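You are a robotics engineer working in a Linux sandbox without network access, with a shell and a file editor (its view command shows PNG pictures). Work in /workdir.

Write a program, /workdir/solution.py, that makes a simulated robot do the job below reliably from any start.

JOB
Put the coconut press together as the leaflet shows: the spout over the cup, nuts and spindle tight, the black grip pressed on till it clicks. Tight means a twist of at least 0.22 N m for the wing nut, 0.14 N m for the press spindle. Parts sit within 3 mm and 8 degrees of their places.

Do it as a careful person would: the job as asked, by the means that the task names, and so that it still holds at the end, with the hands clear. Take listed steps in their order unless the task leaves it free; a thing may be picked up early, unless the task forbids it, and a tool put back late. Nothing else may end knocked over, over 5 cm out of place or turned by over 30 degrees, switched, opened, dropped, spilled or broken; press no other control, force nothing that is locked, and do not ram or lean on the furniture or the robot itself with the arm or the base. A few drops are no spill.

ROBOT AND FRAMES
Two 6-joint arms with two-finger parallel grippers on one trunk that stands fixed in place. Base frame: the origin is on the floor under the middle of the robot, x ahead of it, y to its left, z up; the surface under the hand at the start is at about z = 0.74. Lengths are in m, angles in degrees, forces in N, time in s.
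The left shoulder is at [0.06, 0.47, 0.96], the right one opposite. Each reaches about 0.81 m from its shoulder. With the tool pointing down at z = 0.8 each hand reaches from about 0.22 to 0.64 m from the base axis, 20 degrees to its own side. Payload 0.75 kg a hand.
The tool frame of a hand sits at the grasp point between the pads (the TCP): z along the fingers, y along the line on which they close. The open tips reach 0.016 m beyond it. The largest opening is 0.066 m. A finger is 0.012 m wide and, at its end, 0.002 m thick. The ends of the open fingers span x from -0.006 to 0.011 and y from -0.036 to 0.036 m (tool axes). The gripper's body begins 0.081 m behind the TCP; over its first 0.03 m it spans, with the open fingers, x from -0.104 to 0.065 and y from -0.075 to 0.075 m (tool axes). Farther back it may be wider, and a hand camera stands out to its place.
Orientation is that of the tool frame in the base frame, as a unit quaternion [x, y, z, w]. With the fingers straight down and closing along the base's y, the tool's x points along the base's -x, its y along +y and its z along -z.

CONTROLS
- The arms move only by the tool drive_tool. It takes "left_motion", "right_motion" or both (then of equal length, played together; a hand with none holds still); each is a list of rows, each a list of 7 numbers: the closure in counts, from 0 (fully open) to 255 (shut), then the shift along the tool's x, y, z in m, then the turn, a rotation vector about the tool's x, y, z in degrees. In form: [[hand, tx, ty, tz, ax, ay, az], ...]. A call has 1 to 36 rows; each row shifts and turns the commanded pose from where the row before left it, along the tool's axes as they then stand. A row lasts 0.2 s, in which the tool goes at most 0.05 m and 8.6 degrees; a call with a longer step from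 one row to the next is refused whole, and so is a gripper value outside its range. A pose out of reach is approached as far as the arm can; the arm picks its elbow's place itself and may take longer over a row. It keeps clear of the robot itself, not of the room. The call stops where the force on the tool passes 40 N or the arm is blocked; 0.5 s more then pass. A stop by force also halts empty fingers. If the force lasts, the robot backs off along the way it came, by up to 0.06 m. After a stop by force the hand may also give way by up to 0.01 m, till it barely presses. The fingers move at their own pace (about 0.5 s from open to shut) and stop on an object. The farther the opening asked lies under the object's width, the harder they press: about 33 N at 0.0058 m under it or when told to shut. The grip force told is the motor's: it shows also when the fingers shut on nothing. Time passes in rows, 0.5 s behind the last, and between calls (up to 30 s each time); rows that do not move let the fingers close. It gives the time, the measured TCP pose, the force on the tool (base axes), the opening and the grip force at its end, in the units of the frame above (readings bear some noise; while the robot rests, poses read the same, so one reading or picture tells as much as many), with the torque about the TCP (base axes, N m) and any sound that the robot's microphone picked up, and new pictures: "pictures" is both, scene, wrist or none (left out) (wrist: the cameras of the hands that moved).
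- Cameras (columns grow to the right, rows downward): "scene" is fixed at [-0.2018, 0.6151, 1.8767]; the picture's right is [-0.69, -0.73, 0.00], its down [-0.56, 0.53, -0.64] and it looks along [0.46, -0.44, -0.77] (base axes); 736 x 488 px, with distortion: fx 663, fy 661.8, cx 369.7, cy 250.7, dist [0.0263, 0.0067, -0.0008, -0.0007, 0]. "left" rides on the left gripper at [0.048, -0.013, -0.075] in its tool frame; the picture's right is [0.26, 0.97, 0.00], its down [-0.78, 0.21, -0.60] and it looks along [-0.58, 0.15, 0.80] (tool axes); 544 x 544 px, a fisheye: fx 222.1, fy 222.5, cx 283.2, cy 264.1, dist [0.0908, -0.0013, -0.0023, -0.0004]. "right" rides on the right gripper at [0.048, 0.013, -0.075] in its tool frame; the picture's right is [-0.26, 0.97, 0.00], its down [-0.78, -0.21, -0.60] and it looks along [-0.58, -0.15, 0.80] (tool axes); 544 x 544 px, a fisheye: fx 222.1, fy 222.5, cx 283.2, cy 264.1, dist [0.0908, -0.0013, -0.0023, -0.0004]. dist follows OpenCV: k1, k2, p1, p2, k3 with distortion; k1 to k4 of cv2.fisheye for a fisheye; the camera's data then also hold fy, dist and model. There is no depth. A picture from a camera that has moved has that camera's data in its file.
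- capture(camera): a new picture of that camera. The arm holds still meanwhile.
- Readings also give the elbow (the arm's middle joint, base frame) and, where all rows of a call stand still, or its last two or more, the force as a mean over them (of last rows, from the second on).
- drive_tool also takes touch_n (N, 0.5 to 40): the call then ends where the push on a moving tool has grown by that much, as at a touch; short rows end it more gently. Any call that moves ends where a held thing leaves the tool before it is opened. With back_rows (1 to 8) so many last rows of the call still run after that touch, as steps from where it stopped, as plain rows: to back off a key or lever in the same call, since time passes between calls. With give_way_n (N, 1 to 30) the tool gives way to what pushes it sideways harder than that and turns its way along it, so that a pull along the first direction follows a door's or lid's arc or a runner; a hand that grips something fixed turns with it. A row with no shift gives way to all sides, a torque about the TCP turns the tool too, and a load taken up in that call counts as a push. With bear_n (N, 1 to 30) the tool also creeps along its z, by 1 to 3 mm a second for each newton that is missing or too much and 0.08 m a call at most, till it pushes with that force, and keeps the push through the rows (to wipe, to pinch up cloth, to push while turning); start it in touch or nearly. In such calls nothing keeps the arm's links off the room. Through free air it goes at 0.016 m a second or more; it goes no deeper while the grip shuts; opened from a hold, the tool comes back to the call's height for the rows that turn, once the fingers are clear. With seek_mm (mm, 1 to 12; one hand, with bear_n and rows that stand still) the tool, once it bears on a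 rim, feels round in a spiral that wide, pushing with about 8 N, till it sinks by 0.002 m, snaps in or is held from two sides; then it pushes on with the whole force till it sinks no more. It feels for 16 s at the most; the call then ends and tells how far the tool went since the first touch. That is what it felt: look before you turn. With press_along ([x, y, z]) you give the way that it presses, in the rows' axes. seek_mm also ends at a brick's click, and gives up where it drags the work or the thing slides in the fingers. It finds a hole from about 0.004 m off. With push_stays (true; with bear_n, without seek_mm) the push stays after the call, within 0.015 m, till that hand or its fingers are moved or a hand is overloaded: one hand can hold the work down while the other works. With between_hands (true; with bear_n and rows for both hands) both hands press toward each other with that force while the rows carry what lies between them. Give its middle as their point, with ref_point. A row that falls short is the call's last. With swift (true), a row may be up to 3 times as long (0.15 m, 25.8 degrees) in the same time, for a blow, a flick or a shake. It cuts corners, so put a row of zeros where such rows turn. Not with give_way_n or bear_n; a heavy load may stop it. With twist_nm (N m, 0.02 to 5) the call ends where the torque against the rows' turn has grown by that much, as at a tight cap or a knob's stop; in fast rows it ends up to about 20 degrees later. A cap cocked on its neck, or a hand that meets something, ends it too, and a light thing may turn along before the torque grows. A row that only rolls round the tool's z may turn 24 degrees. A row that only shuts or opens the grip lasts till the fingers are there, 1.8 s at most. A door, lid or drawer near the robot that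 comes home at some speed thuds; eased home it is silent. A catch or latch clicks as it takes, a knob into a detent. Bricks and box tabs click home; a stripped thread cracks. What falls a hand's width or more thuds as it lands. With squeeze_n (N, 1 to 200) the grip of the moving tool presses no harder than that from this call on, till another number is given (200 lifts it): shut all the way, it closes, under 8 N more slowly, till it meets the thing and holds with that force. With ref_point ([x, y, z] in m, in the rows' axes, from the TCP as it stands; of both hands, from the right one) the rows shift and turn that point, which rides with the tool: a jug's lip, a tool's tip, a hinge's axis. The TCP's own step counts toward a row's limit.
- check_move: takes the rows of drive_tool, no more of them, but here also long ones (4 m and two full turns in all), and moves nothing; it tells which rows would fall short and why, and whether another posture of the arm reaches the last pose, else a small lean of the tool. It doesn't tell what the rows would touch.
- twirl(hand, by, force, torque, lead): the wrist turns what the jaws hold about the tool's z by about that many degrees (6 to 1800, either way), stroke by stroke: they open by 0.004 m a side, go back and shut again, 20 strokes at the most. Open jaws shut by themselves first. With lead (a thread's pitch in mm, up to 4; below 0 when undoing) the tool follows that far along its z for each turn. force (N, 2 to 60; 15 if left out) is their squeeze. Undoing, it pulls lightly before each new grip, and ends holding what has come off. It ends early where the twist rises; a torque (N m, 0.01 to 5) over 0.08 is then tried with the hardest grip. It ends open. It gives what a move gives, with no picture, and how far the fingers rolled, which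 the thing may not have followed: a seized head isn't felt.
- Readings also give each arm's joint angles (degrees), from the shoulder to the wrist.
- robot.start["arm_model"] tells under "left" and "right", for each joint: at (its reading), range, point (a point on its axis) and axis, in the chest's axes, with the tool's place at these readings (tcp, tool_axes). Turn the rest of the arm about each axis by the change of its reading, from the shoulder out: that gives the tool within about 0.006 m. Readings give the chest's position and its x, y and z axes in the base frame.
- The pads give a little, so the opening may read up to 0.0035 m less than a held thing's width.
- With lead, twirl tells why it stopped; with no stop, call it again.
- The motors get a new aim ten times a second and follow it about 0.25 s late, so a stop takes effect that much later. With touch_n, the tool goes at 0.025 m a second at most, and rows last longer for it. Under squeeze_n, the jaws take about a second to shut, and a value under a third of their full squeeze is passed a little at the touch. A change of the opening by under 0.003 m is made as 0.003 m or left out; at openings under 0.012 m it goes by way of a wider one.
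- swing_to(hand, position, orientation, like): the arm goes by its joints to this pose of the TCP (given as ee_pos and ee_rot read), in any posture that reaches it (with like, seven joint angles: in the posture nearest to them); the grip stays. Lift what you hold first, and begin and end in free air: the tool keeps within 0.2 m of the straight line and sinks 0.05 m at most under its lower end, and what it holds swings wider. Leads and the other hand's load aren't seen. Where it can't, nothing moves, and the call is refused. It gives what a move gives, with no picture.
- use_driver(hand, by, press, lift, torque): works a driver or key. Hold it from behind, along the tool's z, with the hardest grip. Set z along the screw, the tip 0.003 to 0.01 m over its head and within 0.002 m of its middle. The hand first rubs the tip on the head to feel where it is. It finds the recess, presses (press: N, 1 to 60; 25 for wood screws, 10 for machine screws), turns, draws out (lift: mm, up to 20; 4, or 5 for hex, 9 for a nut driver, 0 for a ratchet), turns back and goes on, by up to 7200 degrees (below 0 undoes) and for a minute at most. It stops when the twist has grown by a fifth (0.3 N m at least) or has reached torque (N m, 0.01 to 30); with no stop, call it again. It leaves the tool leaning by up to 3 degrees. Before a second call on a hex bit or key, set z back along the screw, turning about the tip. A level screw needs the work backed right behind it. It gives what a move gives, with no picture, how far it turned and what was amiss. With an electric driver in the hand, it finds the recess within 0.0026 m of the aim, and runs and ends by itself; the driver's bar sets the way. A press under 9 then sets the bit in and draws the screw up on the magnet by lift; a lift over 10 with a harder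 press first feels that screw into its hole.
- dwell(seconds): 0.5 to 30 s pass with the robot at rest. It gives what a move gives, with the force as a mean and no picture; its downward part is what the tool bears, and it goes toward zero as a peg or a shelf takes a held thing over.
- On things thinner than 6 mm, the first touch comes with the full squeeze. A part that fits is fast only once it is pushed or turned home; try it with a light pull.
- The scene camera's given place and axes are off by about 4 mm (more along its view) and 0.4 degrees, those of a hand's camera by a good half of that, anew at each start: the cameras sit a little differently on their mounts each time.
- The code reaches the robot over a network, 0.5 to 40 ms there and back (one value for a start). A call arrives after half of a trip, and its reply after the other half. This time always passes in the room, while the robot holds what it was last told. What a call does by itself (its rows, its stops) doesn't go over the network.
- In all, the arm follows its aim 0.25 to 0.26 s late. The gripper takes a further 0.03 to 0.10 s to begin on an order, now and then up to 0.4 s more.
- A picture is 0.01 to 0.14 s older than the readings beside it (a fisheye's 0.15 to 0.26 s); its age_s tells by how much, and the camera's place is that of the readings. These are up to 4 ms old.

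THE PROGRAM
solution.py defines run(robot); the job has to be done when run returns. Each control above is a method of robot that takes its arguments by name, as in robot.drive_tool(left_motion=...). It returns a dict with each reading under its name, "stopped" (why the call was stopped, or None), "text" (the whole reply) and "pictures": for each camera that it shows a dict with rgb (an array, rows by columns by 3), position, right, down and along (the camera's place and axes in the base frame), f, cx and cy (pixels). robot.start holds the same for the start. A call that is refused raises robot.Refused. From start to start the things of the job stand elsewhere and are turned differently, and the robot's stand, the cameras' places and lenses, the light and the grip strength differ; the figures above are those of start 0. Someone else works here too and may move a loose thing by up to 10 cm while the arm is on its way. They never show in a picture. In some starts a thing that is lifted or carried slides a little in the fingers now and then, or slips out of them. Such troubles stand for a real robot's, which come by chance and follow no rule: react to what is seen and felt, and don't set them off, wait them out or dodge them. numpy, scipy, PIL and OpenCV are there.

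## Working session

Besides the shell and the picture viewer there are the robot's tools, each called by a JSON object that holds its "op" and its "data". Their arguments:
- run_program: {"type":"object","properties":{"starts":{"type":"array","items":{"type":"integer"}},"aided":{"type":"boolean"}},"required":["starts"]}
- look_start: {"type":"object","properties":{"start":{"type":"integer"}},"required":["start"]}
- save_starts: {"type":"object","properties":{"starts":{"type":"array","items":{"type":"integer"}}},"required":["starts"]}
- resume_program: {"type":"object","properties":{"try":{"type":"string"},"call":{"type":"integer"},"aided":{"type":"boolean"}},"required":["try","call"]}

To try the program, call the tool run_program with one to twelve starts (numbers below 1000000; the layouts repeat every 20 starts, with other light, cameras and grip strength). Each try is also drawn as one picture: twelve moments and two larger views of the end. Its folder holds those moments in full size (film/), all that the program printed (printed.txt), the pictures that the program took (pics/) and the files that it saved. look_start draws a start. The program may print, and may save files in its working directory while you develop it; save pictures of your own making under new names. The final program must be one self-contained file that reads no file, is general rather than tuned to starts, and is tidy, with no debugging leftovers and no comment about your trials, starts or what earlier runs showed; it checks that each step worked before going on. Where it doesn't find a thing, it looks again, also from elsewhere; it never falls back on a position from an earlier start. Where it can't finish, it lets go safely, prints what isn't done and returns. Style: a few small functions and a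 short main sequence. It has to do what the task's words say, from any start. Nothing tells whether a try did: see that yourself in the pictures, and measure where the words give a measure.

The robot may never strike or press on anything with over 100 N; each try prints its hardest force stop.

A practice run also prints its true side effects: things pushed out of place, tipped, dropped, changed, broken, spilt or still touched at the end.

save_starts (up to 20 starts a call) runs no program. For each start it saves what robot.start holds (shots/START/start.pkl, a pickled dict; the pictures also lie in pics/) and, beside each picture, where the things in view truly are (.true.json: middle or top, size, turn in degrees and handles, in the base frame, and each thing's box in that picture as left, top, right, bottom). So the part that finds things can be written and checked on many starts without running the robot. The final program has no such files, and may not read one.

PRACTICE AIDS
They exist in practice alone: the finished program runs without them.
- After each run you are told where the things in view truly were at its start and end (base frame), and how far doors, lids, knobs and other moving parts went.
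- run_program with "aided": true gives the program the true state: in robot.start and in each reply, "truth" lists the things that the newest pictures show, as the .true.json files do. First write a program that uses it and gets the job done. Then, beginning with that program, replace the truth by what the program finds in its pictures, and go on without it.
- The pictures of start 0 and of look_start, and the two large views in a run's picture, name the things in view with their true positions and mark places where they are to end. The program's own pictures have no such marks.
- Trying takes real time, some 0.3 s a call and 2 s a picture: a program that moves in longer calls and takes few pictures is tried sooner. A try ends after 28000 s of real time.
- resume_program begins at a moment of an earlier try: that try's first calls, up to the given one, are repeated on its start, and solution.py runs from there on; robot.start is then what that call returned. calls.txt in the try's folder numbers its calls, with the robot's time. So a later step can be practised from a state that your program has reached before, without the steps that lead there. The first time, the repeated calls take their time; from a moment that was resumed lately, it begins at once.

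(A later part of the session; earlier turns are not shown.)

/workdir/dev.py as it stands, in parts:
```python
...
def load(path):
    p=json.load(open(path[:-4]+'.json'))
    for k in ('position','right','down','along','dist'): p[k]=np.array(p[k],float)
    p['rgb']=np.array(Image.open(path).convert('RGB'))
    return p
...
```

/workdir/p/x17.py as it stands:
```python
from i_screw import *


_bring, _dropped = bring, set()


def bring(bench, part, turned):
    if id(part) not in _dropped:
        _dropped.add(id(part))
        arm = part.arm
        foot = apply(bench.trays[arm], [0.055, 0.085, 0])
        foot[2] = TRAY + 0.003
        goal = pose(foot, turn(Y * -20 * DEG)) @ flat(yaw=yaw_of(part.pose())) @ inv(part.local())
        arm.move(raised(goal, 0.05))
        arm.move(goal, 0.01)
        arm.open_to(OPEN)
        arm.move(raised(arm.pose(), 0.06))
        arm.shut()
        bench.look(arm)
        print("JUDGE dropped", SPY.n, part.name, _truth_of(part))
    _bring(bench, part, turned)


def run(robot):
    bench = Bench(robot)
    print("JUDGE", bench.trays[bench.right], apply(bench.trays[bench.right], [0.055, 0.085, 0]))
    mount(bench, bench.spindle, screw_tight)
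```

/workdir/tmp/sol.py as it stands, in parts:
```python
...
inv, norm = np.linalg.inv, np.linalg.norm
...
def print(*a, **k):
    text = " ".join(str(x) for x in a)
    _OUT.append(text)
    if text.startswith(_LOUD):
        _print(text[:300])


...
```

```bash
cd /workdir && cat p/d_world.py p/g_frame.py
```

```text
from c_shapes import *
# ---------------------------------------------------------------- what is known

class Belief:
    """One Kalman filter over all corrections: the errors of the arms' readings and of the things' poses."""

    def __init__(self):
        self.x, self.P = np.zeros(0), np.zeros((0, 0))

    def add(self, sigma):
        self.x, self.P = np.r_[self.x, 0 * sigma], block_diag(self.P, np.diag(sigma ** 2))
        return np.arange(len(self.x) - len(sigma), len(self.x))

    def fade(self, slots, keep, sigma):
        """Forgets all but the share keep of what is known about these numbers."""
        self.x[slots] *= keep
        self.P[slots] *= keep
        self.P[:, slots] *= keep
        self.P[slots, slots] += (1 - keep ** 2) * sigma ** 2

    def predict(self, function, slots):
        """The pose that the function gives, how it changes with each correction, and its covariance."""
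        T, slope = function(), np.zeros((6, len(self.x)))
        for i in slots:
            self.x[i] += 1e-6
            slope[:, i] = between(T, function()) / 1e-6
            self.x[i] -= 1e-6
        return T, slope, slope @ self.P @ slope.T + np.diag(spread(0.15, 0.05) ** 2)

    def learn(self, slope, before, change, after):
        """Takes in that a predicted pose has turned out changed, its covariance shrinking from before to after."""
        gain = self.P @ slope.T @ inv(before)
        self.x += gain @ change
        self.P -= gain @ (before - after) @ gain.T
        self.P = (self.P + self.P.T) / 2


class Thing:
    """Something that stands on the table, or rides on another thing or on a hand."""

    def __init__(self, belief, name, shape):
        self.belief, self.name, self.shape = belief, name, shape
        self.own, self.parent, self.rest = belief.add(np.zeros(6)), None, None

    def put(self, parent, rest, sigma):
        self.parent, self.rest = parent, rest
        self.belief.fade(self.own, 0.0, sigma)

    def scatter(self, sigma, about=None):
        """The covariance of shifts and turns by sigma, in its own axes or in those of a pose on its parent."""
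        L = self.local()
        about = L if about is None else about
        J = np.stack([between(L, nudge(about, d) @ inv(about) @ L) for d in 1e-6 * np.eye(6)], 1) / 1e-6 * sigma
        return J @ J.T

    def loosen(self, sigma, about=None):
        """Allows for the thing having been pushed since it was last seen."""
        self.belief.P[np.ix_(self.own, self.own)] += self.scatter(sigma, about)

    def local(self):
        return nudge(self.rest, self.belief.x[self.own])

    def pose(self):
        return self.parent.pose() @ self.local() if self.parent else self.local()

    def slots(self):
        return set(self.own) | (self.parent.slots() if self.parent else set())


def standing(mm, deg):
    """How unsure the pose of a thing is that stands level at a known height."""
    return np.array([mm * MM, mm * MM, 0.3 * MM, 0.05 * DEG, 0.05 * DEG, deg * DEG])


# ---------------------------------------------------------------- an arm

OPEN = 0.0659
PLAY = np.radians([0.12, 0.6, 0.25, 0.1, 0.1, 0.1])
LOCAL_ERROR = spread(0.7, 0.25)
STIFFNESS = np.array([1.25, 3.0, 2.0, 1.2, 2.0, 0.15]) / DEG
ROW = spread(1000, 1)


class Arm:
    """Moves the true tool to poses, making up for the errors of the readings and for the joints' friction."""

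    def __init__(self, robot, side, belief):
        self.robot, self.side, self.belief = robot, side, belief
        self.shoulder = np.add(robot.start["chest position"], robot.start["arm_model"][side]["point"][1])
        self.joint_slots = belief.add(np.radians([2, 2, 2, 2, 2, 2, 1, 1, 1]))
        self.stand_slots, self.local_slots = belief.add(spread(2, 0.3)), belief.add(LOCAL_ERROR)
        self.closure, self.heard = 0, ""
        self.take_in(robot.start)
        self.aim, self.lag = self.q.copy(), np.zeros(6)
        self.camera = Thing(belief, side + " camera", None)
        pic = robot.start["pictures"][side]
        axes = Rotation.from_matrix(np.array([pic["right"], pic["down"], pic["along"]]).T).as_matrix()
        self.camera.put(self, inv(self.read) @ pose(pic["position"], axes), spread(2.5, 0.25))

    def take_in(self, reply):
        self.reply, self.gap = reply, reply[self.side + "_finger_gap"]
        self.read = pose(reply[self.side + "_ee_pos"], Rotation.from_quat(reply[self.side + "_ee_rot"]).as_matrix())
        self.q = joints_for(self.shoulder, self.read)

    def force(self):
        return np.array(self.reply[self.side + "_ft_force"])

    def twist(self):
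        return self.reply[self.side + "_wrist_torque"][2]

    def slots(self):
        return {*self.joint_slots, *self.stand_slots, *self.local_slots}

    def joint_errors(self, q):
        """Each joint's offset, and the sag of the three that bear weight."""
        e = self.belief.x[self.joint_slots]
        hand = np.sin(q[1] + q[2] + q[4])
        fore = np.sin(q[1] + q[2]) + 0.5 * hand
        return e[:6] + [0, e[6] * (np.sin(q[1] + BEND) + 0.6 * fore), e[7] * fore, 0, e[8] * hand, 0]

    def stand(self):
        return nudge(pose(self.shoulder), self.belief.x[self.stand_slots])

    def pose(self):
        return nudge(self.stand() @ tool_at(0, self.q + self.joint_errors(self.q)), self.belief.x[self.local_slots])

    def reading_for(self, T):
        true = joints_for(0, inv(self.stand()) @ T @ inv(nudge(np.eye(4), self.belief.x[self.local_slots])))
        return true - self.joint_errors(true - self.joint_errors(true))

    def reaches(self, T, bent=0.0):
        q = self.reading_for(T)
        return bool(np.all(q > LOWEST) and np.all(q < HIGHEST) and q[2] > bent)

    def call(self, tool, **arguments):
        self.take_in(getattr(self.robot, tool)(**arguments))
        self.heard += self.reply.get("heard", "")
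        stopped = self.reply["stopped"] or ("out of reach" in self.reply["text"] and "it fell short")
        if stopped or tool != "drive_tool":
            self.aim, self.lag = self.q.copy(), np.zeros(6)
        return stopped

    def drive(self, steps, pictures="none", **options):
        rows = [[self.closure, *map(float, step)] for step in steps]
        return self.call("drive_tool", **{self.side + "_motion": rows}, pictures=pictures, **options)

    def follow(self, path, **options):
        """Plays a path of joint angles; where a joint turns back, its command first crosses the friction's play."""
        steps, last, before = [], self.q, self.q
        for q in path:
            lag = np.clip(self.lag + (q - last) / (0.02 * DEG), -1, 1)
            aim = self.aim + q - last + (lag - self.lag) * PLAY
            steps.append(between(tool_at(0, self.aim), tool_at(0, aim)) / ROW)
            self.aim, self.lag, last = aim, lag, q
        for first in range(0, len(steps), 34):
            stopped = self.drive(steps[first:first + 34] + [np.zeros(6)], **options)
            if stopped:
                return stopped
        followed = (abs(last - before) > 0.05 * DEG) & ((self.q - before) * self.lag > 0.12 * DEG)
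        self.lag = np.where(followed, self.lag, np.clip(self.lag + (last - self.q) / PLAY, -1, 1))

    def line(self, start, end, pace):
        """Joint angles along a straight line, eased at both ends, in rows of at most pace."""
        A, B = tool_at(self.shoulder, start), tool_at(self.shoulder, end)
        turning = max(abs(end - start)[5], norm(between(A, B)[3:])) + 0.3 * abs(end - start)[3]
        count = int(1.6 * max(norm(B[:3, 3] - A[:3, 3]) / pace, turning / (min(6.5, 400 * pace) * DEG))) + 2
        path = []
        for share in (1 - np.cos(np.pi * np.arange(1, count + 1) / count)) / 2:
            q = start + share * (end - start)
            straight = pose(A[:3, 3] + share * (B[:3, 3] - A[:3, 3]), tool_at(0, q)[:3, :3])
            path.append(q + wrapped(joints_for(self.shoulder, straight) - q))
        return path

    def lines_through(self, poses, pace):
        way = between(self.pose(), poses[-1])
        self.belief.fade(self.local_slots, np.exp(-norm(way[:3]) / 0.4 - norm(way[3:]) / 3), LOCAL_ERROR)
        if not all(self.reaches(T) for T in poses):
            raise Trouble(f"the {self.side} hand cannot reach {poses[-1][:3, 3].round(3)}")
        stops = [self.q] + [self.reading_for(T) for T in poses]
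        return [q for start, end in zip(stops, stops[1:]) for q in self.line(start, end, pace)]

    def glide(self, goal, pace=0.035, **options):
        """One straight move; tells why it was stopped, if it was."""
        return self.follow(self.lines_through([goal], pace), **options)

    def spring(self, q, force):
        """By how much the joints' commands have to lie beyond q for the tool to push with a force."""
        return point_slope(q, np.zeros(3)).T @ force / STIFFNESS

    def preload(self, offset):
        """Sets the joints' commands this far beyond their readings, to begin or to end a push."""
        aims = [tool_at(0, q) for q in np.linspace(self.aim, self.q + offset, 6)]
        self.aim, self.lag = self.q + offset, np.zeros(6)
        self.drive([between(A, B) / ROW for A, B in zip(aims, aims[1:])])

    def move(self, goal, pace=0.035):
        stopped = self.glide(goal, pace)
        if stopped:
            raise Trouble(f"the {self.side} hand was stopped: {stopped}")

    def inch(self, goal, point, rise, slack=0.0):
        """One small step that takes a point of the tool toward its upright line in the goal pose, and up by about rise."""
        miss, step = apply(goal, point) - apply(self.pose(), point), self.reading_for(goal) - self.q
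        step[3:] *= abs(step[3:]) > [0.7 * DEG, 0.7 * DEG, 0.25 * DEG]
        slope = point_slope(self.q, point)
        way = np.r_[0.65 * miss[:2], rise] - slope[:, 3:] @ step[3:]
        step[:3] = np.linalg.solve(slope[:, :3], way)
        waist, elbow = np.linalg.solve(slope[:2, [0, 2]], way[:2])
        if abs(way[2] - slope[2, [0, 2]] @ [waist, elbow]) < slack:
            step[:3] = waist, 0, elbow
        step *= abs(step) > 0.03 * DEG
        self.follow([self.q + share * step for share in (0.5, 0.85, 1)])

    def settle(self, goal, across=0.001, along=0.002, point=(0, 0, 0), swivel=1.0):
        """Corrects what friction has left, till a point of the tool is that near its goal."""
        for _ in range(10):
            miss, turning = apply(goal, point) - apply(self.pose(), point), between(self.pose(), goal)[3:] / DEG
            if norm(miss[:2]) < across and abs(miss[2]) < along and norm(turning[:2]) < 1.2 and abs(turning[2]) < swivel:
                return
            if miss[2] < 0 and self.force()[2] > 10:
                return
            if norm(miss) > 0.02 or norm(turning) > 8:
                self.move(goal, 0.015)
                continue
            self.inch(goal, point, 0.8 * miss[2], 0.7 * along)

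    def roll(self, angle, rate=24, **options):
        """Turns the last joint alone, by at most rate degrees a row."""
        count = int(abs(angle) / DEG / rate) + 1
        self.aim[5] += angle
        return self.drive([[0, 0, 0, 0, 0, angle / DEG / count]] * count + [np.zeros(6)], **options)

    def open_to(self, gap):
        self.closure = int(np.clip(255 * (1 - gap / OPEN), 0, 255))
        self.drive([np.zeros(6)])

    def shut(self, force=200):
        self.closure = 255
        self.drive([np.zeros(6)] * 3, squeeze_n=force)


# ---------------------------------------------------------------- looking

class Look:
    """A new picture of a hand's camera, and the fitting of things to it."""

    def __init__(self, arm, things):
        arm.drive([np.zeros(6)], pictures="wrist")
        self.arm, self.camera, self.things, self.belief = arm, arm.camera, things, arm.belief
        self.view = View(arm.reply["pictures"][arm.side])

    def expect(self, thing):
        return self.belief.predict(lambda: inv(self.camera.pose()) @ thing.pose(), self.camera.slots() | thing.slots())

    def in_the_way(self, thing):
        """The fingers and the other things as the camera has them, and what rides on the thing itself."""
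        eye = inv(self.camera.pose())
        known = [other for other in self.things if other is not thing and other.rest is not None]
        others = [(other.shape, eye @ other.pose()) for other in known if other.parent is not thing]
        return ([(finger_bulk(self.arm.gap), inv(self.camera.local()))] + others,
                [(other.shape, other.local()) for other in known if other.parent is thing])

    def find_fingers(self):
        guess, slope, cov = self.expect(self.arm)
        fit = Fit(self.view, finger_outline(self.arm.gap), guess, cov)
        if fit.score > 0.5:
            self.belief.learn(slope, cov, between(guess, fit.T), fit.cov)

    def sees(self, thing, least=0.45, start=None):
        """Whether the thing shows where it is thought to be; if so, the belief learns from it."""
        guess, slope, cov = self.expect(thing)
        self.fit = Fit(self.view, thing.shape, guess, cov, *self.in_the_way(thing), start)
        if self.fit.score >= least:
            self.belief.learn(slope, cov, between(guess, self.fit.T), self.fit.cov)
        return self.fit.score >= least

    def tracks(self, thing, slight, far, least, about=None):
        """Sees a thing that has moved slightly since the last look or, if that fits much better, by far more."""
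        thing.loosen(slight, about)
        (guess, _, cov), hiding = self.expect(thing), self.in_the_way(thing)
        near, wide = (Fit(self.view, thing.shape, guess, cov + more, *hiding) for more in (0, thing.scatter(far, about)))
        if wide.merit() < max(least, near.merit()) + 0.08:
            return self.sees(thing, least, near.T)
        print("   JUMP", thing.name, "%.2f -> %.2f" % (near.score, wide.score), between(guess, wide.T) / spread(1, 1))  # debug
        thing.loosen(far, about)
        return self.adopt(thing, wide, least)

    def sees_turned(self, thing, least):
        """Sees a thing that may have been turned about its upright axis by any angle."""
        (guess, _, cov), hiding = self.expect(thing), self.in_the_way(thing)
        fits = [(Fit(self.view, thing.shape, guess @ T, cov, *hiding), T) for T in turns(0, thing.period)]
        fit, turned = max(fits, key=lambda pair: pair[0].score)
        thing.rest = thing.rest @ turned
        return self.sees(thing, least, fit.T)

    def search(self, thing, shape, foot, region, yaws, cell, tries):
        """Fits of the thing, in this shape, at its likeliest places in a region, the best first."""
        fits, eye, hiding = [], inv(self.camera.pose()), self.in_the_way(thing)
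        for _, place in likely_places(self.view, inv(eye), shape, foot, region, yaws, cell)[:tries]:
            turned = np.eye(4) if shape.spout is None else spout_turn(self.view, shape, eye @ place)
            if turned is None:
                continue
            place = place @ turned
            cov = self.belief.predict(lambda: inv(self.camera.pose()) @ place, self.camera.slots())[2]
            cov[[0, 1, 5]] = cov[:, [0, 1, 5]] = 0
            fits.append(Fit(self.view, shape, eye @ place, cov + np.diag(standing(1500 * cell, 4) ** 2), *hiding))
            fits[-1].place = flat(*(inv(eye) @ fits[-1].T)[:2, 3], foot, yaw_of(inv(eye) @ fits[-1].T))
        return sorted(fits, key=Fit.merit, reverse=True)

    def adopt(self, thing, fit, least=0.45):
        """Takes in a fit that may lie far from where the thing was thought to be."""
        guess, slope, cov = self.expect(thing)
        fit = Fit(self.view, thing.shape, guess, cov, *self.in_the_way(thing), fit.T)
        self.belief.learn(slope, cov, between(guess, fit.T), cov)
        return self.sees(thing, least, fit.T)


from f_bench import *
# ---------------------------------------------------------------- drawing the frame within reach

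GYRATION = 0.088
CORNERS = np.array([0.1 + 0.09j, 0.1 - 0.09j, -0.1 + 0.09j, -0.1 - 0.09j])
FEET = 0.8 * CORNERS
POSTS = np.array([-POST + 0.03j, POST + 0.03j])


def on_table(T):
    """A level pose as a complex place and a yaw."""
    return complex(*T[:2, 3]), yaw_of(T)


def free_strip(bench):
    """The table between the trays: its right and left sides, and its far end."""
    left, right = (apply(bench.trays[arm], tray_shape(ANY).tubes[0][0]) for arm in (bench.left, bench.right))
    far = max(left[:, 0].max(), right[:, 0].max())
    return right[right[:, 0] < 0.5, 1].max() + 0.003, left[left[:, 0] < 0.5, 1].min() - 0.003, far


def crowding(strip, place, yaw):
    """How much the frame at these poses comes too near the trays or the leaflet."""
    (low, high, far), corners = strip, place[..., None] + np.exp(1j * yaw)[..., None] * CORNERS
    excess = [(low + 0.015 - corners.imag.min(-1)) / 0.005, (corners.imag.max(-1) + 0.015 - high) / 0.005,
              (corners.real.max(-1) + 0.01 - far) / 0.01]
    return np.sum(np.maximum(0, excess) ** 2, 0)


def overhang(bench, place, yaw):
    """How much the frame's feet come too near the table's edge."""
    feet = place[..., None] + np.exp(1j * yaw)[..., None] * FEET
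    return (np.maximum(0, bench.edge + 0.01 - feet.real.min(-1)) / 0.005) ** 2


def awkwardness(bench, place, yaw):
    """How ill the frame stands for the right arm to reach over its posts and for the left one to load it."""
    left, right = (complex(*arm.shoulder[:2]) for arm in (bench.left, bench.right))
    posts = place[..., None] + np.exp(1j * yaw)[..., None] * POSTS
    excess = [(abs(posts - right).max(-1) - 0.51) / 0.012, (abs(posts.mean(-1) - left) - 0.57) / 0.03,
              (abs(wrapped(yaw - 167 * DEG)) - 15 * DEG) / (5 * DEG), (0.32 - place.real) / 0.01]
    return np.sum(np.maximum(0, excess) ** 2, 0) + overhang(bench, place, yaw)


def dragged(place, yaw, post, step):
    """Where the frame gets to when a post is pulled by a step, both given in the frame's axes."""
    spin = (np.conj(post) * step).imag / (GYRATION ** 2 + abs(post) ** 2)
    return place + np.exp(1j * (yaw + spin / 2)) * (step - 1j * spin * post) * np.sinc(spin / 2 / np.pi), yaw + spin


def next_pull(bench, leeway):
    """The post and the step that begin the best pair of pulls, or None where the frame stands well enough."""
    strip, (place, yaw) = free_strip(bench), map(np.array, on_table(bench.frame.pose()))
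    x, y, yaws = np.meshgrid(np.arange(0.32, 0.4, 0.005), np.arange(*strip[:2], 0.003), np.radians(np.arange(150, 186, 3)))
    costs = awkwardness(bench, x + 1j * y, yaws) + crowding(strip, x + 1j * y, yaws)
    if awkwardness(bench, place, yaw) < 1.5 * costs.min() + leeway:
        return None
    best = np.argmin(costs + abs(wrapped(yaws - yaw)))
    steps = np.outer([0.008, 0.016, 0.03, 0.045, 0.06, 0.08], np.exp(1j * np.radians(np.arange(0, 360, 15))))
    post, step = (grid.ravel() for grid in np.meshgrid(POSTS, steps))
    cost = 0.0
    for weight in (0.5, 1):
        way = [dragged(place[..., None], yaw[..., None], post, share * step) for share in (0, 0.5, 1)]
        reach = np.max([abs(p + np.exp(1j * a) * post - complex(*bench.right.shoulder[:2])) for p, a in way], 0)
        place, yaw = way[-1]
        left = np.hypot(abs(place - (x + 1j * y).flat[best]), 0.15 * wrapped(yaw - yaws.flat[best]))
        risk = sum(crowding(strip, *at) + overhang(bench, *at) for at in way[1:])
        cost = (np.array(cost)[..., None] + weight * left + 0.003 * risk
                + 0.02 * (np.maximum(0, reach - 0.66) / 0.03) ** 2 + (reach > 0.73))
    first = np.argmin(cost.min(1))
    return post[first], step[first]


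def hold_on_post(bench, post, step):
    """The tool's poses along a pull, with the post held in the way that is easiest for the right arm."""
    arm, (place, yaw) = bench.right, on_table(bench.frame.pose())
    way = [dragged(place, yaw, post, share * step) for share in np.linspace(0, 1, int(abs(step) / 0.002) + 1)]
    frames = [flat(p.real, p.imag, TABLE, a) for p, a in way]
    others = apply(frames[0], bench.frame.skin[abs(bench.frame.skin[:, 0] - post.real) > 0.02])

    def cost(hold):
        first, last = frames[0] @ hold, frames[-1] @ hold
        along = abs(hold[:2, 1] @ [step.real, step.imag]) / abs(step)
        return hardship(arm, [raised(first, 0.105), first], 0.04, others) + strain(arm, last) + strain(arm, raised(last, 0.105)) - 3 * along

    hold = min((pointing((post.real, post.imag, 0.13), facing, lean * DEG) @ pose(-0.004 * X)
                for facing in np.radians(np.arange(0, 360, 10)) for lean in (33, 42, 52)), key=cost)
    print("   hold lean %.0f cost %.1f" % (tilt_of(hold) / DEG, cost(hold)))  # debug
    if cost(hold) > 1000:
        raise Trouble("the frame's posts are out of reach")
    return hold, frames


def pull_frame(bench, post, step):
    """Takes a post and pulls it by about the step; the hand ends over the post."""
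    arm, frame = bench.right, bench.frame
    hold, frames = hold_on_post(bench, post, step)
    arm.open_to(0.045)
    travel(arm, raised(frame.pose() @ hold, 0.105), 0.975)
    frame.loosen(standing(2, 1))
    if not bench.look(arm).sees(frame):
        return
    arm.move(frame.pose() @ hold, 0.02)
    arm.settle(frame.pose() @ hold, 0.002, 0.003)
    arm.shut()
    report(bench, arm, "holds", frame.pose() @ hold)  # debug
    slack, start, begun = arm.aim - arm.q, frame.pose(), arm.pose()
    if arm.gap > 0.005:
        path = [start @ inv(frames[0]) @ T @ inv(start) @ begun for T in frames]
        arm.preload(slack + arm.spring(arm.q, 9 * unit(path[1][:3, 3] - path[0][:3, 3])))
        for _ in range(15):
            nearest = int(np.argmin([norm(T[:3, 3] - arm.pose()[:3, 3]) for T in path]))
            report(bench, arm, "  at %d/%d" % (nearest, len(path)), path[nearest])  # debug
            if nearest >= len(path) - 3 or arm.glide(path[min(nearest + 8, len(path) - 1)], 0.015):
                break
        arm.preload(slack)
    moved = start[:3, :3].T @ (arm.pose() - begun)[:3, 3]
    spin = dragged(*on_table(start), post, complex(*moved[:2]))[1] - yaw_of(start)
    place, yaw = dragged(*on_table(start), post, complex(*moved[:2]) * np.exp(-0.5j * spin))
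    frame.put(None, flat(place.real, place.imag, TABLE, yaw), standing(6, 4))
    report(bench, arm, "relaxed")  # debug
    arm.open_to(0.045)
    arm.move(drawn_in(arm, at_height(arm.pose(), 0.975)), 0.025)


def draw_frame_near(bench):
    """Pulls the heavy frame by its posts till both arms can work on it."""
    for done in range(25):
        pull = next_pull(bench, 2.5 + max(0, done - 12))
        print("PULL", pull and np.round(np.array(pull) * 1e3), np.array(free_strip(bench)) * 1e3)  # debug
        if pull is None:
            return
        pull_frame(bench, *pull)
        if not bench.look(bench.right).sees(bench.frame):
            bench.find_frame(bench.right, bench.frame.pose()[:2, 3])
        report(bench, bench.right, "after pull")  # debug
    raise Trouble("the frame does not come within reach")
```

```bash
cd /workdir && grep -n "JUDGE" runs/037_start71/debug.txt runs/037_start71/printed.txt | head; ls runs | tail -5; cat build.py; cat p/zz_debug.py | head -120
```

```text
034_start72
034_start73
035_start71
036_start71
037_start71
"""python3 build.py [p/xN.py] [debug] [ck=runs/../ck_N.pkl]  ->  solution.py"""
import sys,re,glob,base64,zlib
files=sorted(f for f in glob.glob('/workdir/p/[a-y]_*.py'))
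main=[a for a in sys.argv[1:] if a.endswith('.py') and '=' not in a]
if main: files=[f for f in files if not f.endswith('_main.py')]+main
s=''.join(re.sub(r'^from [a-z]_\w+ import \*\n','',open(f).read(),flags=re.M) for f in files).rstrip()+'\n'
ck=[a[3:] for a in sys.argv[1:] if a.startswith('ck=')]
if 'debug' in sys.argv or ck:
    s=s.replace('bench = Bench(robot)','bench = setup(robot)')
    s+='\n\nRESUME = %r\n'%(base64.b64encode(zlib.compress(open(ck[0],'rb').read())).decode() if ck else None)+open('/workdir/p/zz_debug.py').read()
else:
    s=re.sub(r'^.*# debug\n','',s,flags=re.M)
out=[a[4:] for a in sys.argv[1:] if a.startswith('out=')]
open(out[0] if out else '/workdir/solution.py','w').write(s); print(len(s.splitlines()),'lines')
import pickle as _pickle, time as _time, traceback as _tb, base64 as _b64, zlib as _zlib
np.set_printoptions(suppress=True, precision=2, linewidth=220)
LOG, TRUTH = [], {}
_print, _OUT = print, []
_LOUD = ("Starting over", "Stopped", "The press", "The left", "The right", "calls", "JUDGE")


def print(*a, **k):
    text = " ".join(str(x) for x in a)
    _OUT.append(text)
    if text.startswith(_LOUD):
        _print(text[:300])


def _light(r):
    return {k: ({c: {a: b for a, b in p.items() if a != "rgb"} for c, p in v.items()} if k == "pictures" else v) for k, v in r.items()}


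class Spy:
    def __init__(self, robot):
        self._r, self.start, self.Refused, self.n = robot, robot.start, robot.Refused, 0
        if RESUME:
            self.ck = _pickle.loads(_zlib.decompress(_b64.b64decode(RESUME)))
            self.start, self.n = self.ck["start"], self.ck["n"]

    def __getattr__(self, name):
        def call(**kw):
            r = getattr(self._r, name)(**kw)
            self.n += 1
            LOG.append(dict(n=self.n, tool=name, kw=kw, reply=_light(r)))
            if r.get("truth"):
                TRUTH["now"] = r["truth"]
            extra = [l for l in r["text"].splitlines() if not l.startswith(("time", "left_", "right_", "chest", "left joints", "right joints", "truth", "pic", "stops so far", "stopped in"))]
            if r.get("stopped") or extra:
                print("   #%d %s: %s %s" % (self.n, name, r.get("stopped"), " / ".join(extra)[:400]))
            return r
        return call


def _all(bench):
    return [bench.frame] + bench.parts + [bench.left.camera, bench.right.camera]


def _state(bench):
    owners = _all(bench) + [bench.left, bench.right, None]
    B = bench.frame.belief
    return dict(n=SPY.n, start=_light(SPY.start), x=B.x.copy(), P=B.P.copy(), edge=bench.edge, trays={a.side: T for a, T in bench.trays.items()},
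                fixtures=[np.float32(p) for p in bench.fixtures], lies=[p.lies.index(getattr(p, "lie", p.ready)) for p in bench.parts], last=[p.last_place for p in bench.parts],
                sources=[getattr(p, "source", None) for p in bench.parts], things=[(owners.index(t.parent), t.rest) for t in _all(bench)],
                arms=[(a.aim.copy(), a.lag.copy(), a.closure, _light(a.reply)) for a in (bench.left, bench.right)])


def checkpoint(bench, name):
    print("CHECKPOINT", name, SPY.n, "t=%.0f" % max(bench.left.reply["time"], bench.right.reply["time"]))
    _pickle.dump(_state(bench), open("ck_%d.pkl" % SPY.n, "wb"))


def restore(bench, ck):
    owners = _all(bench) + [bench.left, bench.right, None]
    bench.frame.belief.x, bench.frame.belief.P = ck["x"].copy(), ck["P"].copy()
    bench.trays = {getattr(bench, s): T for s, T in ck["trays"].items()}
    bench.edge = ck.get("edge", 0.232)
    for t, (p, rest) in zip(_all(bench), ck["things"]):
        t.parent, t.rest = owners[p], rest
    for a, (aim, lag, closure, reply) in zip((bench.left, bench.right), ck["arms"]):
        a.take_in(reply)
        a.aim, a.lag, a.closure = aim, lag, closure
    for p, src in zip(bench.parts, ck.get("sources", [])):
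        p.source = src
    bench.fixtures = list(ck.get("fixtures", []))
    for p, i, last in zip(bench.parts, ck.get("lies", [0] * 14), ck.get("last", [None] * 14)):
        p.lie, p.shape, p.skin, p.last_place = p.lies[i], p.lies[i].shape, p.lies[i].skin, last


def setup(robot):
    bench = Bench(robot)
    if RESUME:
        restore(bench, SPY.ck)
    return bench


_plain_look = Bench.look


def _look(self, arm):
    look = _plain_look(self, arm)
    ck = _state(self)
    LOG[-1]["state"] = dict(ck, start=None, P=ck["P"].astype(np.float64))
    return look


Bench.look = _look
_plain_sees = Look.sees


def _vs_truth(thing):
    T, key = thing.pose(), thing.name.split()[-1]
    same = [t for t in TRUTH.get("now", []) if key in t["name"] and "tray" not in t["name"]]
    if not same:
        return ""
    t = min(same, key=lambda t: norm(np.array(t["centre"][:2]) - T[:2, 3]))
    c = np.array([*t["centre"][:2], t["foot_top_z"][0]])
    return "| err %s tilt %.1f true %s" % (((T[:3, 3] - c) * 1e3).round(1), tilt_of(T) / DEG, t["tilt"])


def _sees(self, thing, *a, **k):
    before = thing.pose()
    ok = _plain_sees(self, thing, *a, **k)
    print("     #%d sees %s %s %.2f/%.2f" % (SPY.n, thing.name, ok, self.fit.score, self.fit.shown), "moved", (thing.pose()[:3, 3] - before[:3, 3]) * 1e3,
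          "own", thing.belief.x[thing.own] / spread(1, 1), _vs_truth(thing))
    return ok


Look.sees = _sees


def report(bench, arm, tag, goal=None):
    r, F = arm.reply, bench.frame.pose()
    s = "#%d %s: frame %s %.1f | tcp %s gap %.1f F %s T %s aim-q %s" % (SPY.n, tag, F[:2, 3] * 1e3, yaw_of(F) / DEG, arm.pose()[:3, 3] * 1e3, arm.gap * 1e3,
        np.array(r[arm.side + "_ft_force"]), np.array(r[arm.side + "_wrist_torque"]), (arm.aim - arm.q) / DEG)
```

```bash
cd /workdir && cat > tmp/q.py <<'E'
import pickle, numpy as np
ck=pickle.load(open('runs/035_start71/ck_662.pkl','rb'))
np.set_printoptions(suppress=True,precision=3)
T=ck['trays']['right']; print(T)
for p,r in ck['things'][:15]:
    print(p, None if r is None else r[:3,3], None if r is None or p<19 else (np.linalg.inv(T)@r)[:2,3])
for f in ck['fixtures']: print(len(f), f.mean(0), (np.linalg.inv(T)@np.r_[f.mean(0),1])[:2])
E
python3 tmp/q.py
```

```text
[[ 0.     1.     0.     0.474]
 [-1.     0.     0.    -0.364]
 [ 0.     0.     1.     0.74 ]
 [ 0.     0.     0.     1.   ]]
19 [ 0.347 -0.036  0.74 ] [-0.328 -0.127]
0 [0.    0.03  0.065] None
0 [0.    0.03  0.075] None
0 [0.001 0.03  0.123] None
0 [-0.001 -0.053  0.04 ] None
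0 [-0.001 -0.053  0.012] None
0 [0.    0.029 0.175] None
19 [ 0.41  -0.438  0.743] [ 0.074 -0.064]
19 [ 0.505 -0.429  0.746] [0.065 0.031]
0 [-0.074  0.031  0.135] None
0 [0.075 0.03  0.135] None
0 [-0.075  0.03   0.189] None
0 [0.075 0.03  0.189] None
19 [ 0.362 -0.287  0.743] [-0.077 -0.112]
19 [ 0.361 -0.359  0.743] [-0.005 -0.113]
240 [0.43  0.256 0.754] [-0.62  -0.044]
240 [ 0.474 -0.364  0.754] [-0. -0.]
6 [0.521 0.326 0.743] [-0.69   0.047]
6 [0.545 0.203 0.743] [-0.567  0.071]
6 [0.443 0.201 0.743] [-0.565 -0.031]
6 [0.343 0.312 0.743] [-0.676 -0.131]
6 [0.34  0.196 0.743] [-0.56  -0.134]
6 [ 0.579 -0.37   0.743] [0.006 0.105]
6 [ 0.409 -0.438  0.743] [ 0.074 -0.065]
36 [ 0.504 -0.43   0.757] [0.066 0.03 ]
12 [ 0.505 -0.284  0.748] [-0.08   0.031]
12 [ 0.505 -0.339  0.748] [-0.025  0.031]
24 [ 0.435 -0.338  0.751] [-0.026 -0.039]
24 [ 0.435 -0.283  0.751] [-0.081 -0.039]
6 [ 0.359 -0.36   0.743] [-0.004 -0.115]
6 [ 0.36  -0.287  0.743] [-0.077 -0.114]
```

```bash
cd /workdir && sed -i 's/\[0.055, 0.085, 0\]/[-0.01, 0.085, 0]/g; s/turn(Y \* -20 \* DEG)/turn(X * 20 * DEG)/' p/x17.py && python3 build.py p/x17.py ck=runs/035_start71/ck_662.pkl
```

```text
1859 lines
```

{"op": "resume_program", "data": {"try": "035_start71", "call": 662, "aided": true}}

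```text
start 71: the program ran to its end; ended at 1541 s after 187 calls; force stops 0; side effects: press washer1 on the floor; picture: runs/038_start71/film.png
truly, at the start (base frame, m): press frame middle [0.493, -0.069, 0.842], turned 110.0 degrees; milk cup middle [0.337, 0.193, 0.764], turned -86.0 degrees; milk strainer middle [0.34, 0.309, 0.755], turned -86.0 degrees; drip pan middle [0.506, 0.321, 0.757], turned -86.0 degrees; press basket middle [0.542, 0.199, 0.778], turned -86.0 degrees; plunger middle [0.44, 0.197, 0.762], turned -86.0 degrees; post spacer middle [0.501, -0.287, 0.763], turned -91.0 degrees; post spacer middle [0.5, -0.342, 0.763], turned -91.0 degrees; cross bar middle [0.575, -0.374, 0.75], turned -91.0 degrees; thick washer middle [0.431, -0.286, 0.757], turned -91.0 degrees; thick washer middle [0.43, -0.341, 0.757], turned -91.0 degrees; wing nut middle [0.356, -0.29, 0.754], turned -91.0 degrees; wing nut middle [0.355, -0.362, 0.754], turned -91.0 degrees; press spindle middle [0.499, -0.432, 0.776], turned -91.0 degrees; star grip middle [0.404, -0.441, 0.757], turned -91.0 degrees; fittings tray middle [0.465, -0.372, 0.755], turned -91.0 degrees
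truly, at the end (base frame, m): press frame middle [0.338, -0.039, 0.842], turned 164.0 degrees; milk cup middle [0.616, 0.067, 0.765], turned 0.0 degrees; milk strainer middle [0.618, 0.086, 0.766], turned 172.0 degrees; drip pan middle [0.332, -0.056, 0.819], turned 165.0 degrees; press basket middle [0.328, -0.069, 0.85], turned -84.0 degrees; plunger middle [0.327, -0.07, 0.882], turned 50.0 degrees; post spacer middle [0.402, -0.088, 0.895], turned -155.0 degrees; post spacer middle [0.258, -0.047, 0.895], turned 51.0 degrees; cross bar middle [0.274, -0.087, 0.76], turned 76.0 degrees; thick washer middle [0.309, 0.047, 0.766], turned 75.0 degrees; wing nut middle [0.356, -0.29, 0.754], turned -91.0 degrees; wing nut middle [0.355, -0.362, 0.754], turned -91.0 degrees; press spindle middle [0.369, 0.122, 0.759], turned 35.0 degrees; star grip middle [0.402, -0.442, 0.757], turned -89.0 degrees; basket tray middle [0.438, 0.271, 0.748], turned -87.0 degrees
JUDGE [[ 0.    1.    0.    0.47]
 [-1.    0.    0.   -0.36]
 [ 0.    0.    1.    0.74]
 [ 0.    0.    0.    1.  ]] [ 0.56 -0.35  0.74]
JUDGE dropped 687 spindle ('TRUE', [0.414, -0.388, 0.758], 179.0, 90, [0.741, 0.775])
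Starting over: the spindle is not in the hand as it should be
Starting over: the spindle does not sit in its place
Starting over: the spindle is no longer on its thread
Starting over: the spindle cannot be brought to its place
Starting over: the spindle cannot be brought to its place
ecent call last):
  File "solution.py", line 1840, in run
    _plain_run(SPY)
    ~~~~~~~~~~^^^^^
  File "solution.py", line 1704, in run
    mount(bench, bench.spindle, screw_tight)
    ~~~~~^^^^^^^^^^^^^^^^^^^^^^^^^^^^^^^^^^^
  File "solution.py", line 1592, in mount
    raise Trouble(f"the {part.name} could not be put in its place")
<run_path>.Trouble: the spindle could not be put in its place

calls 849 cpu 25
```

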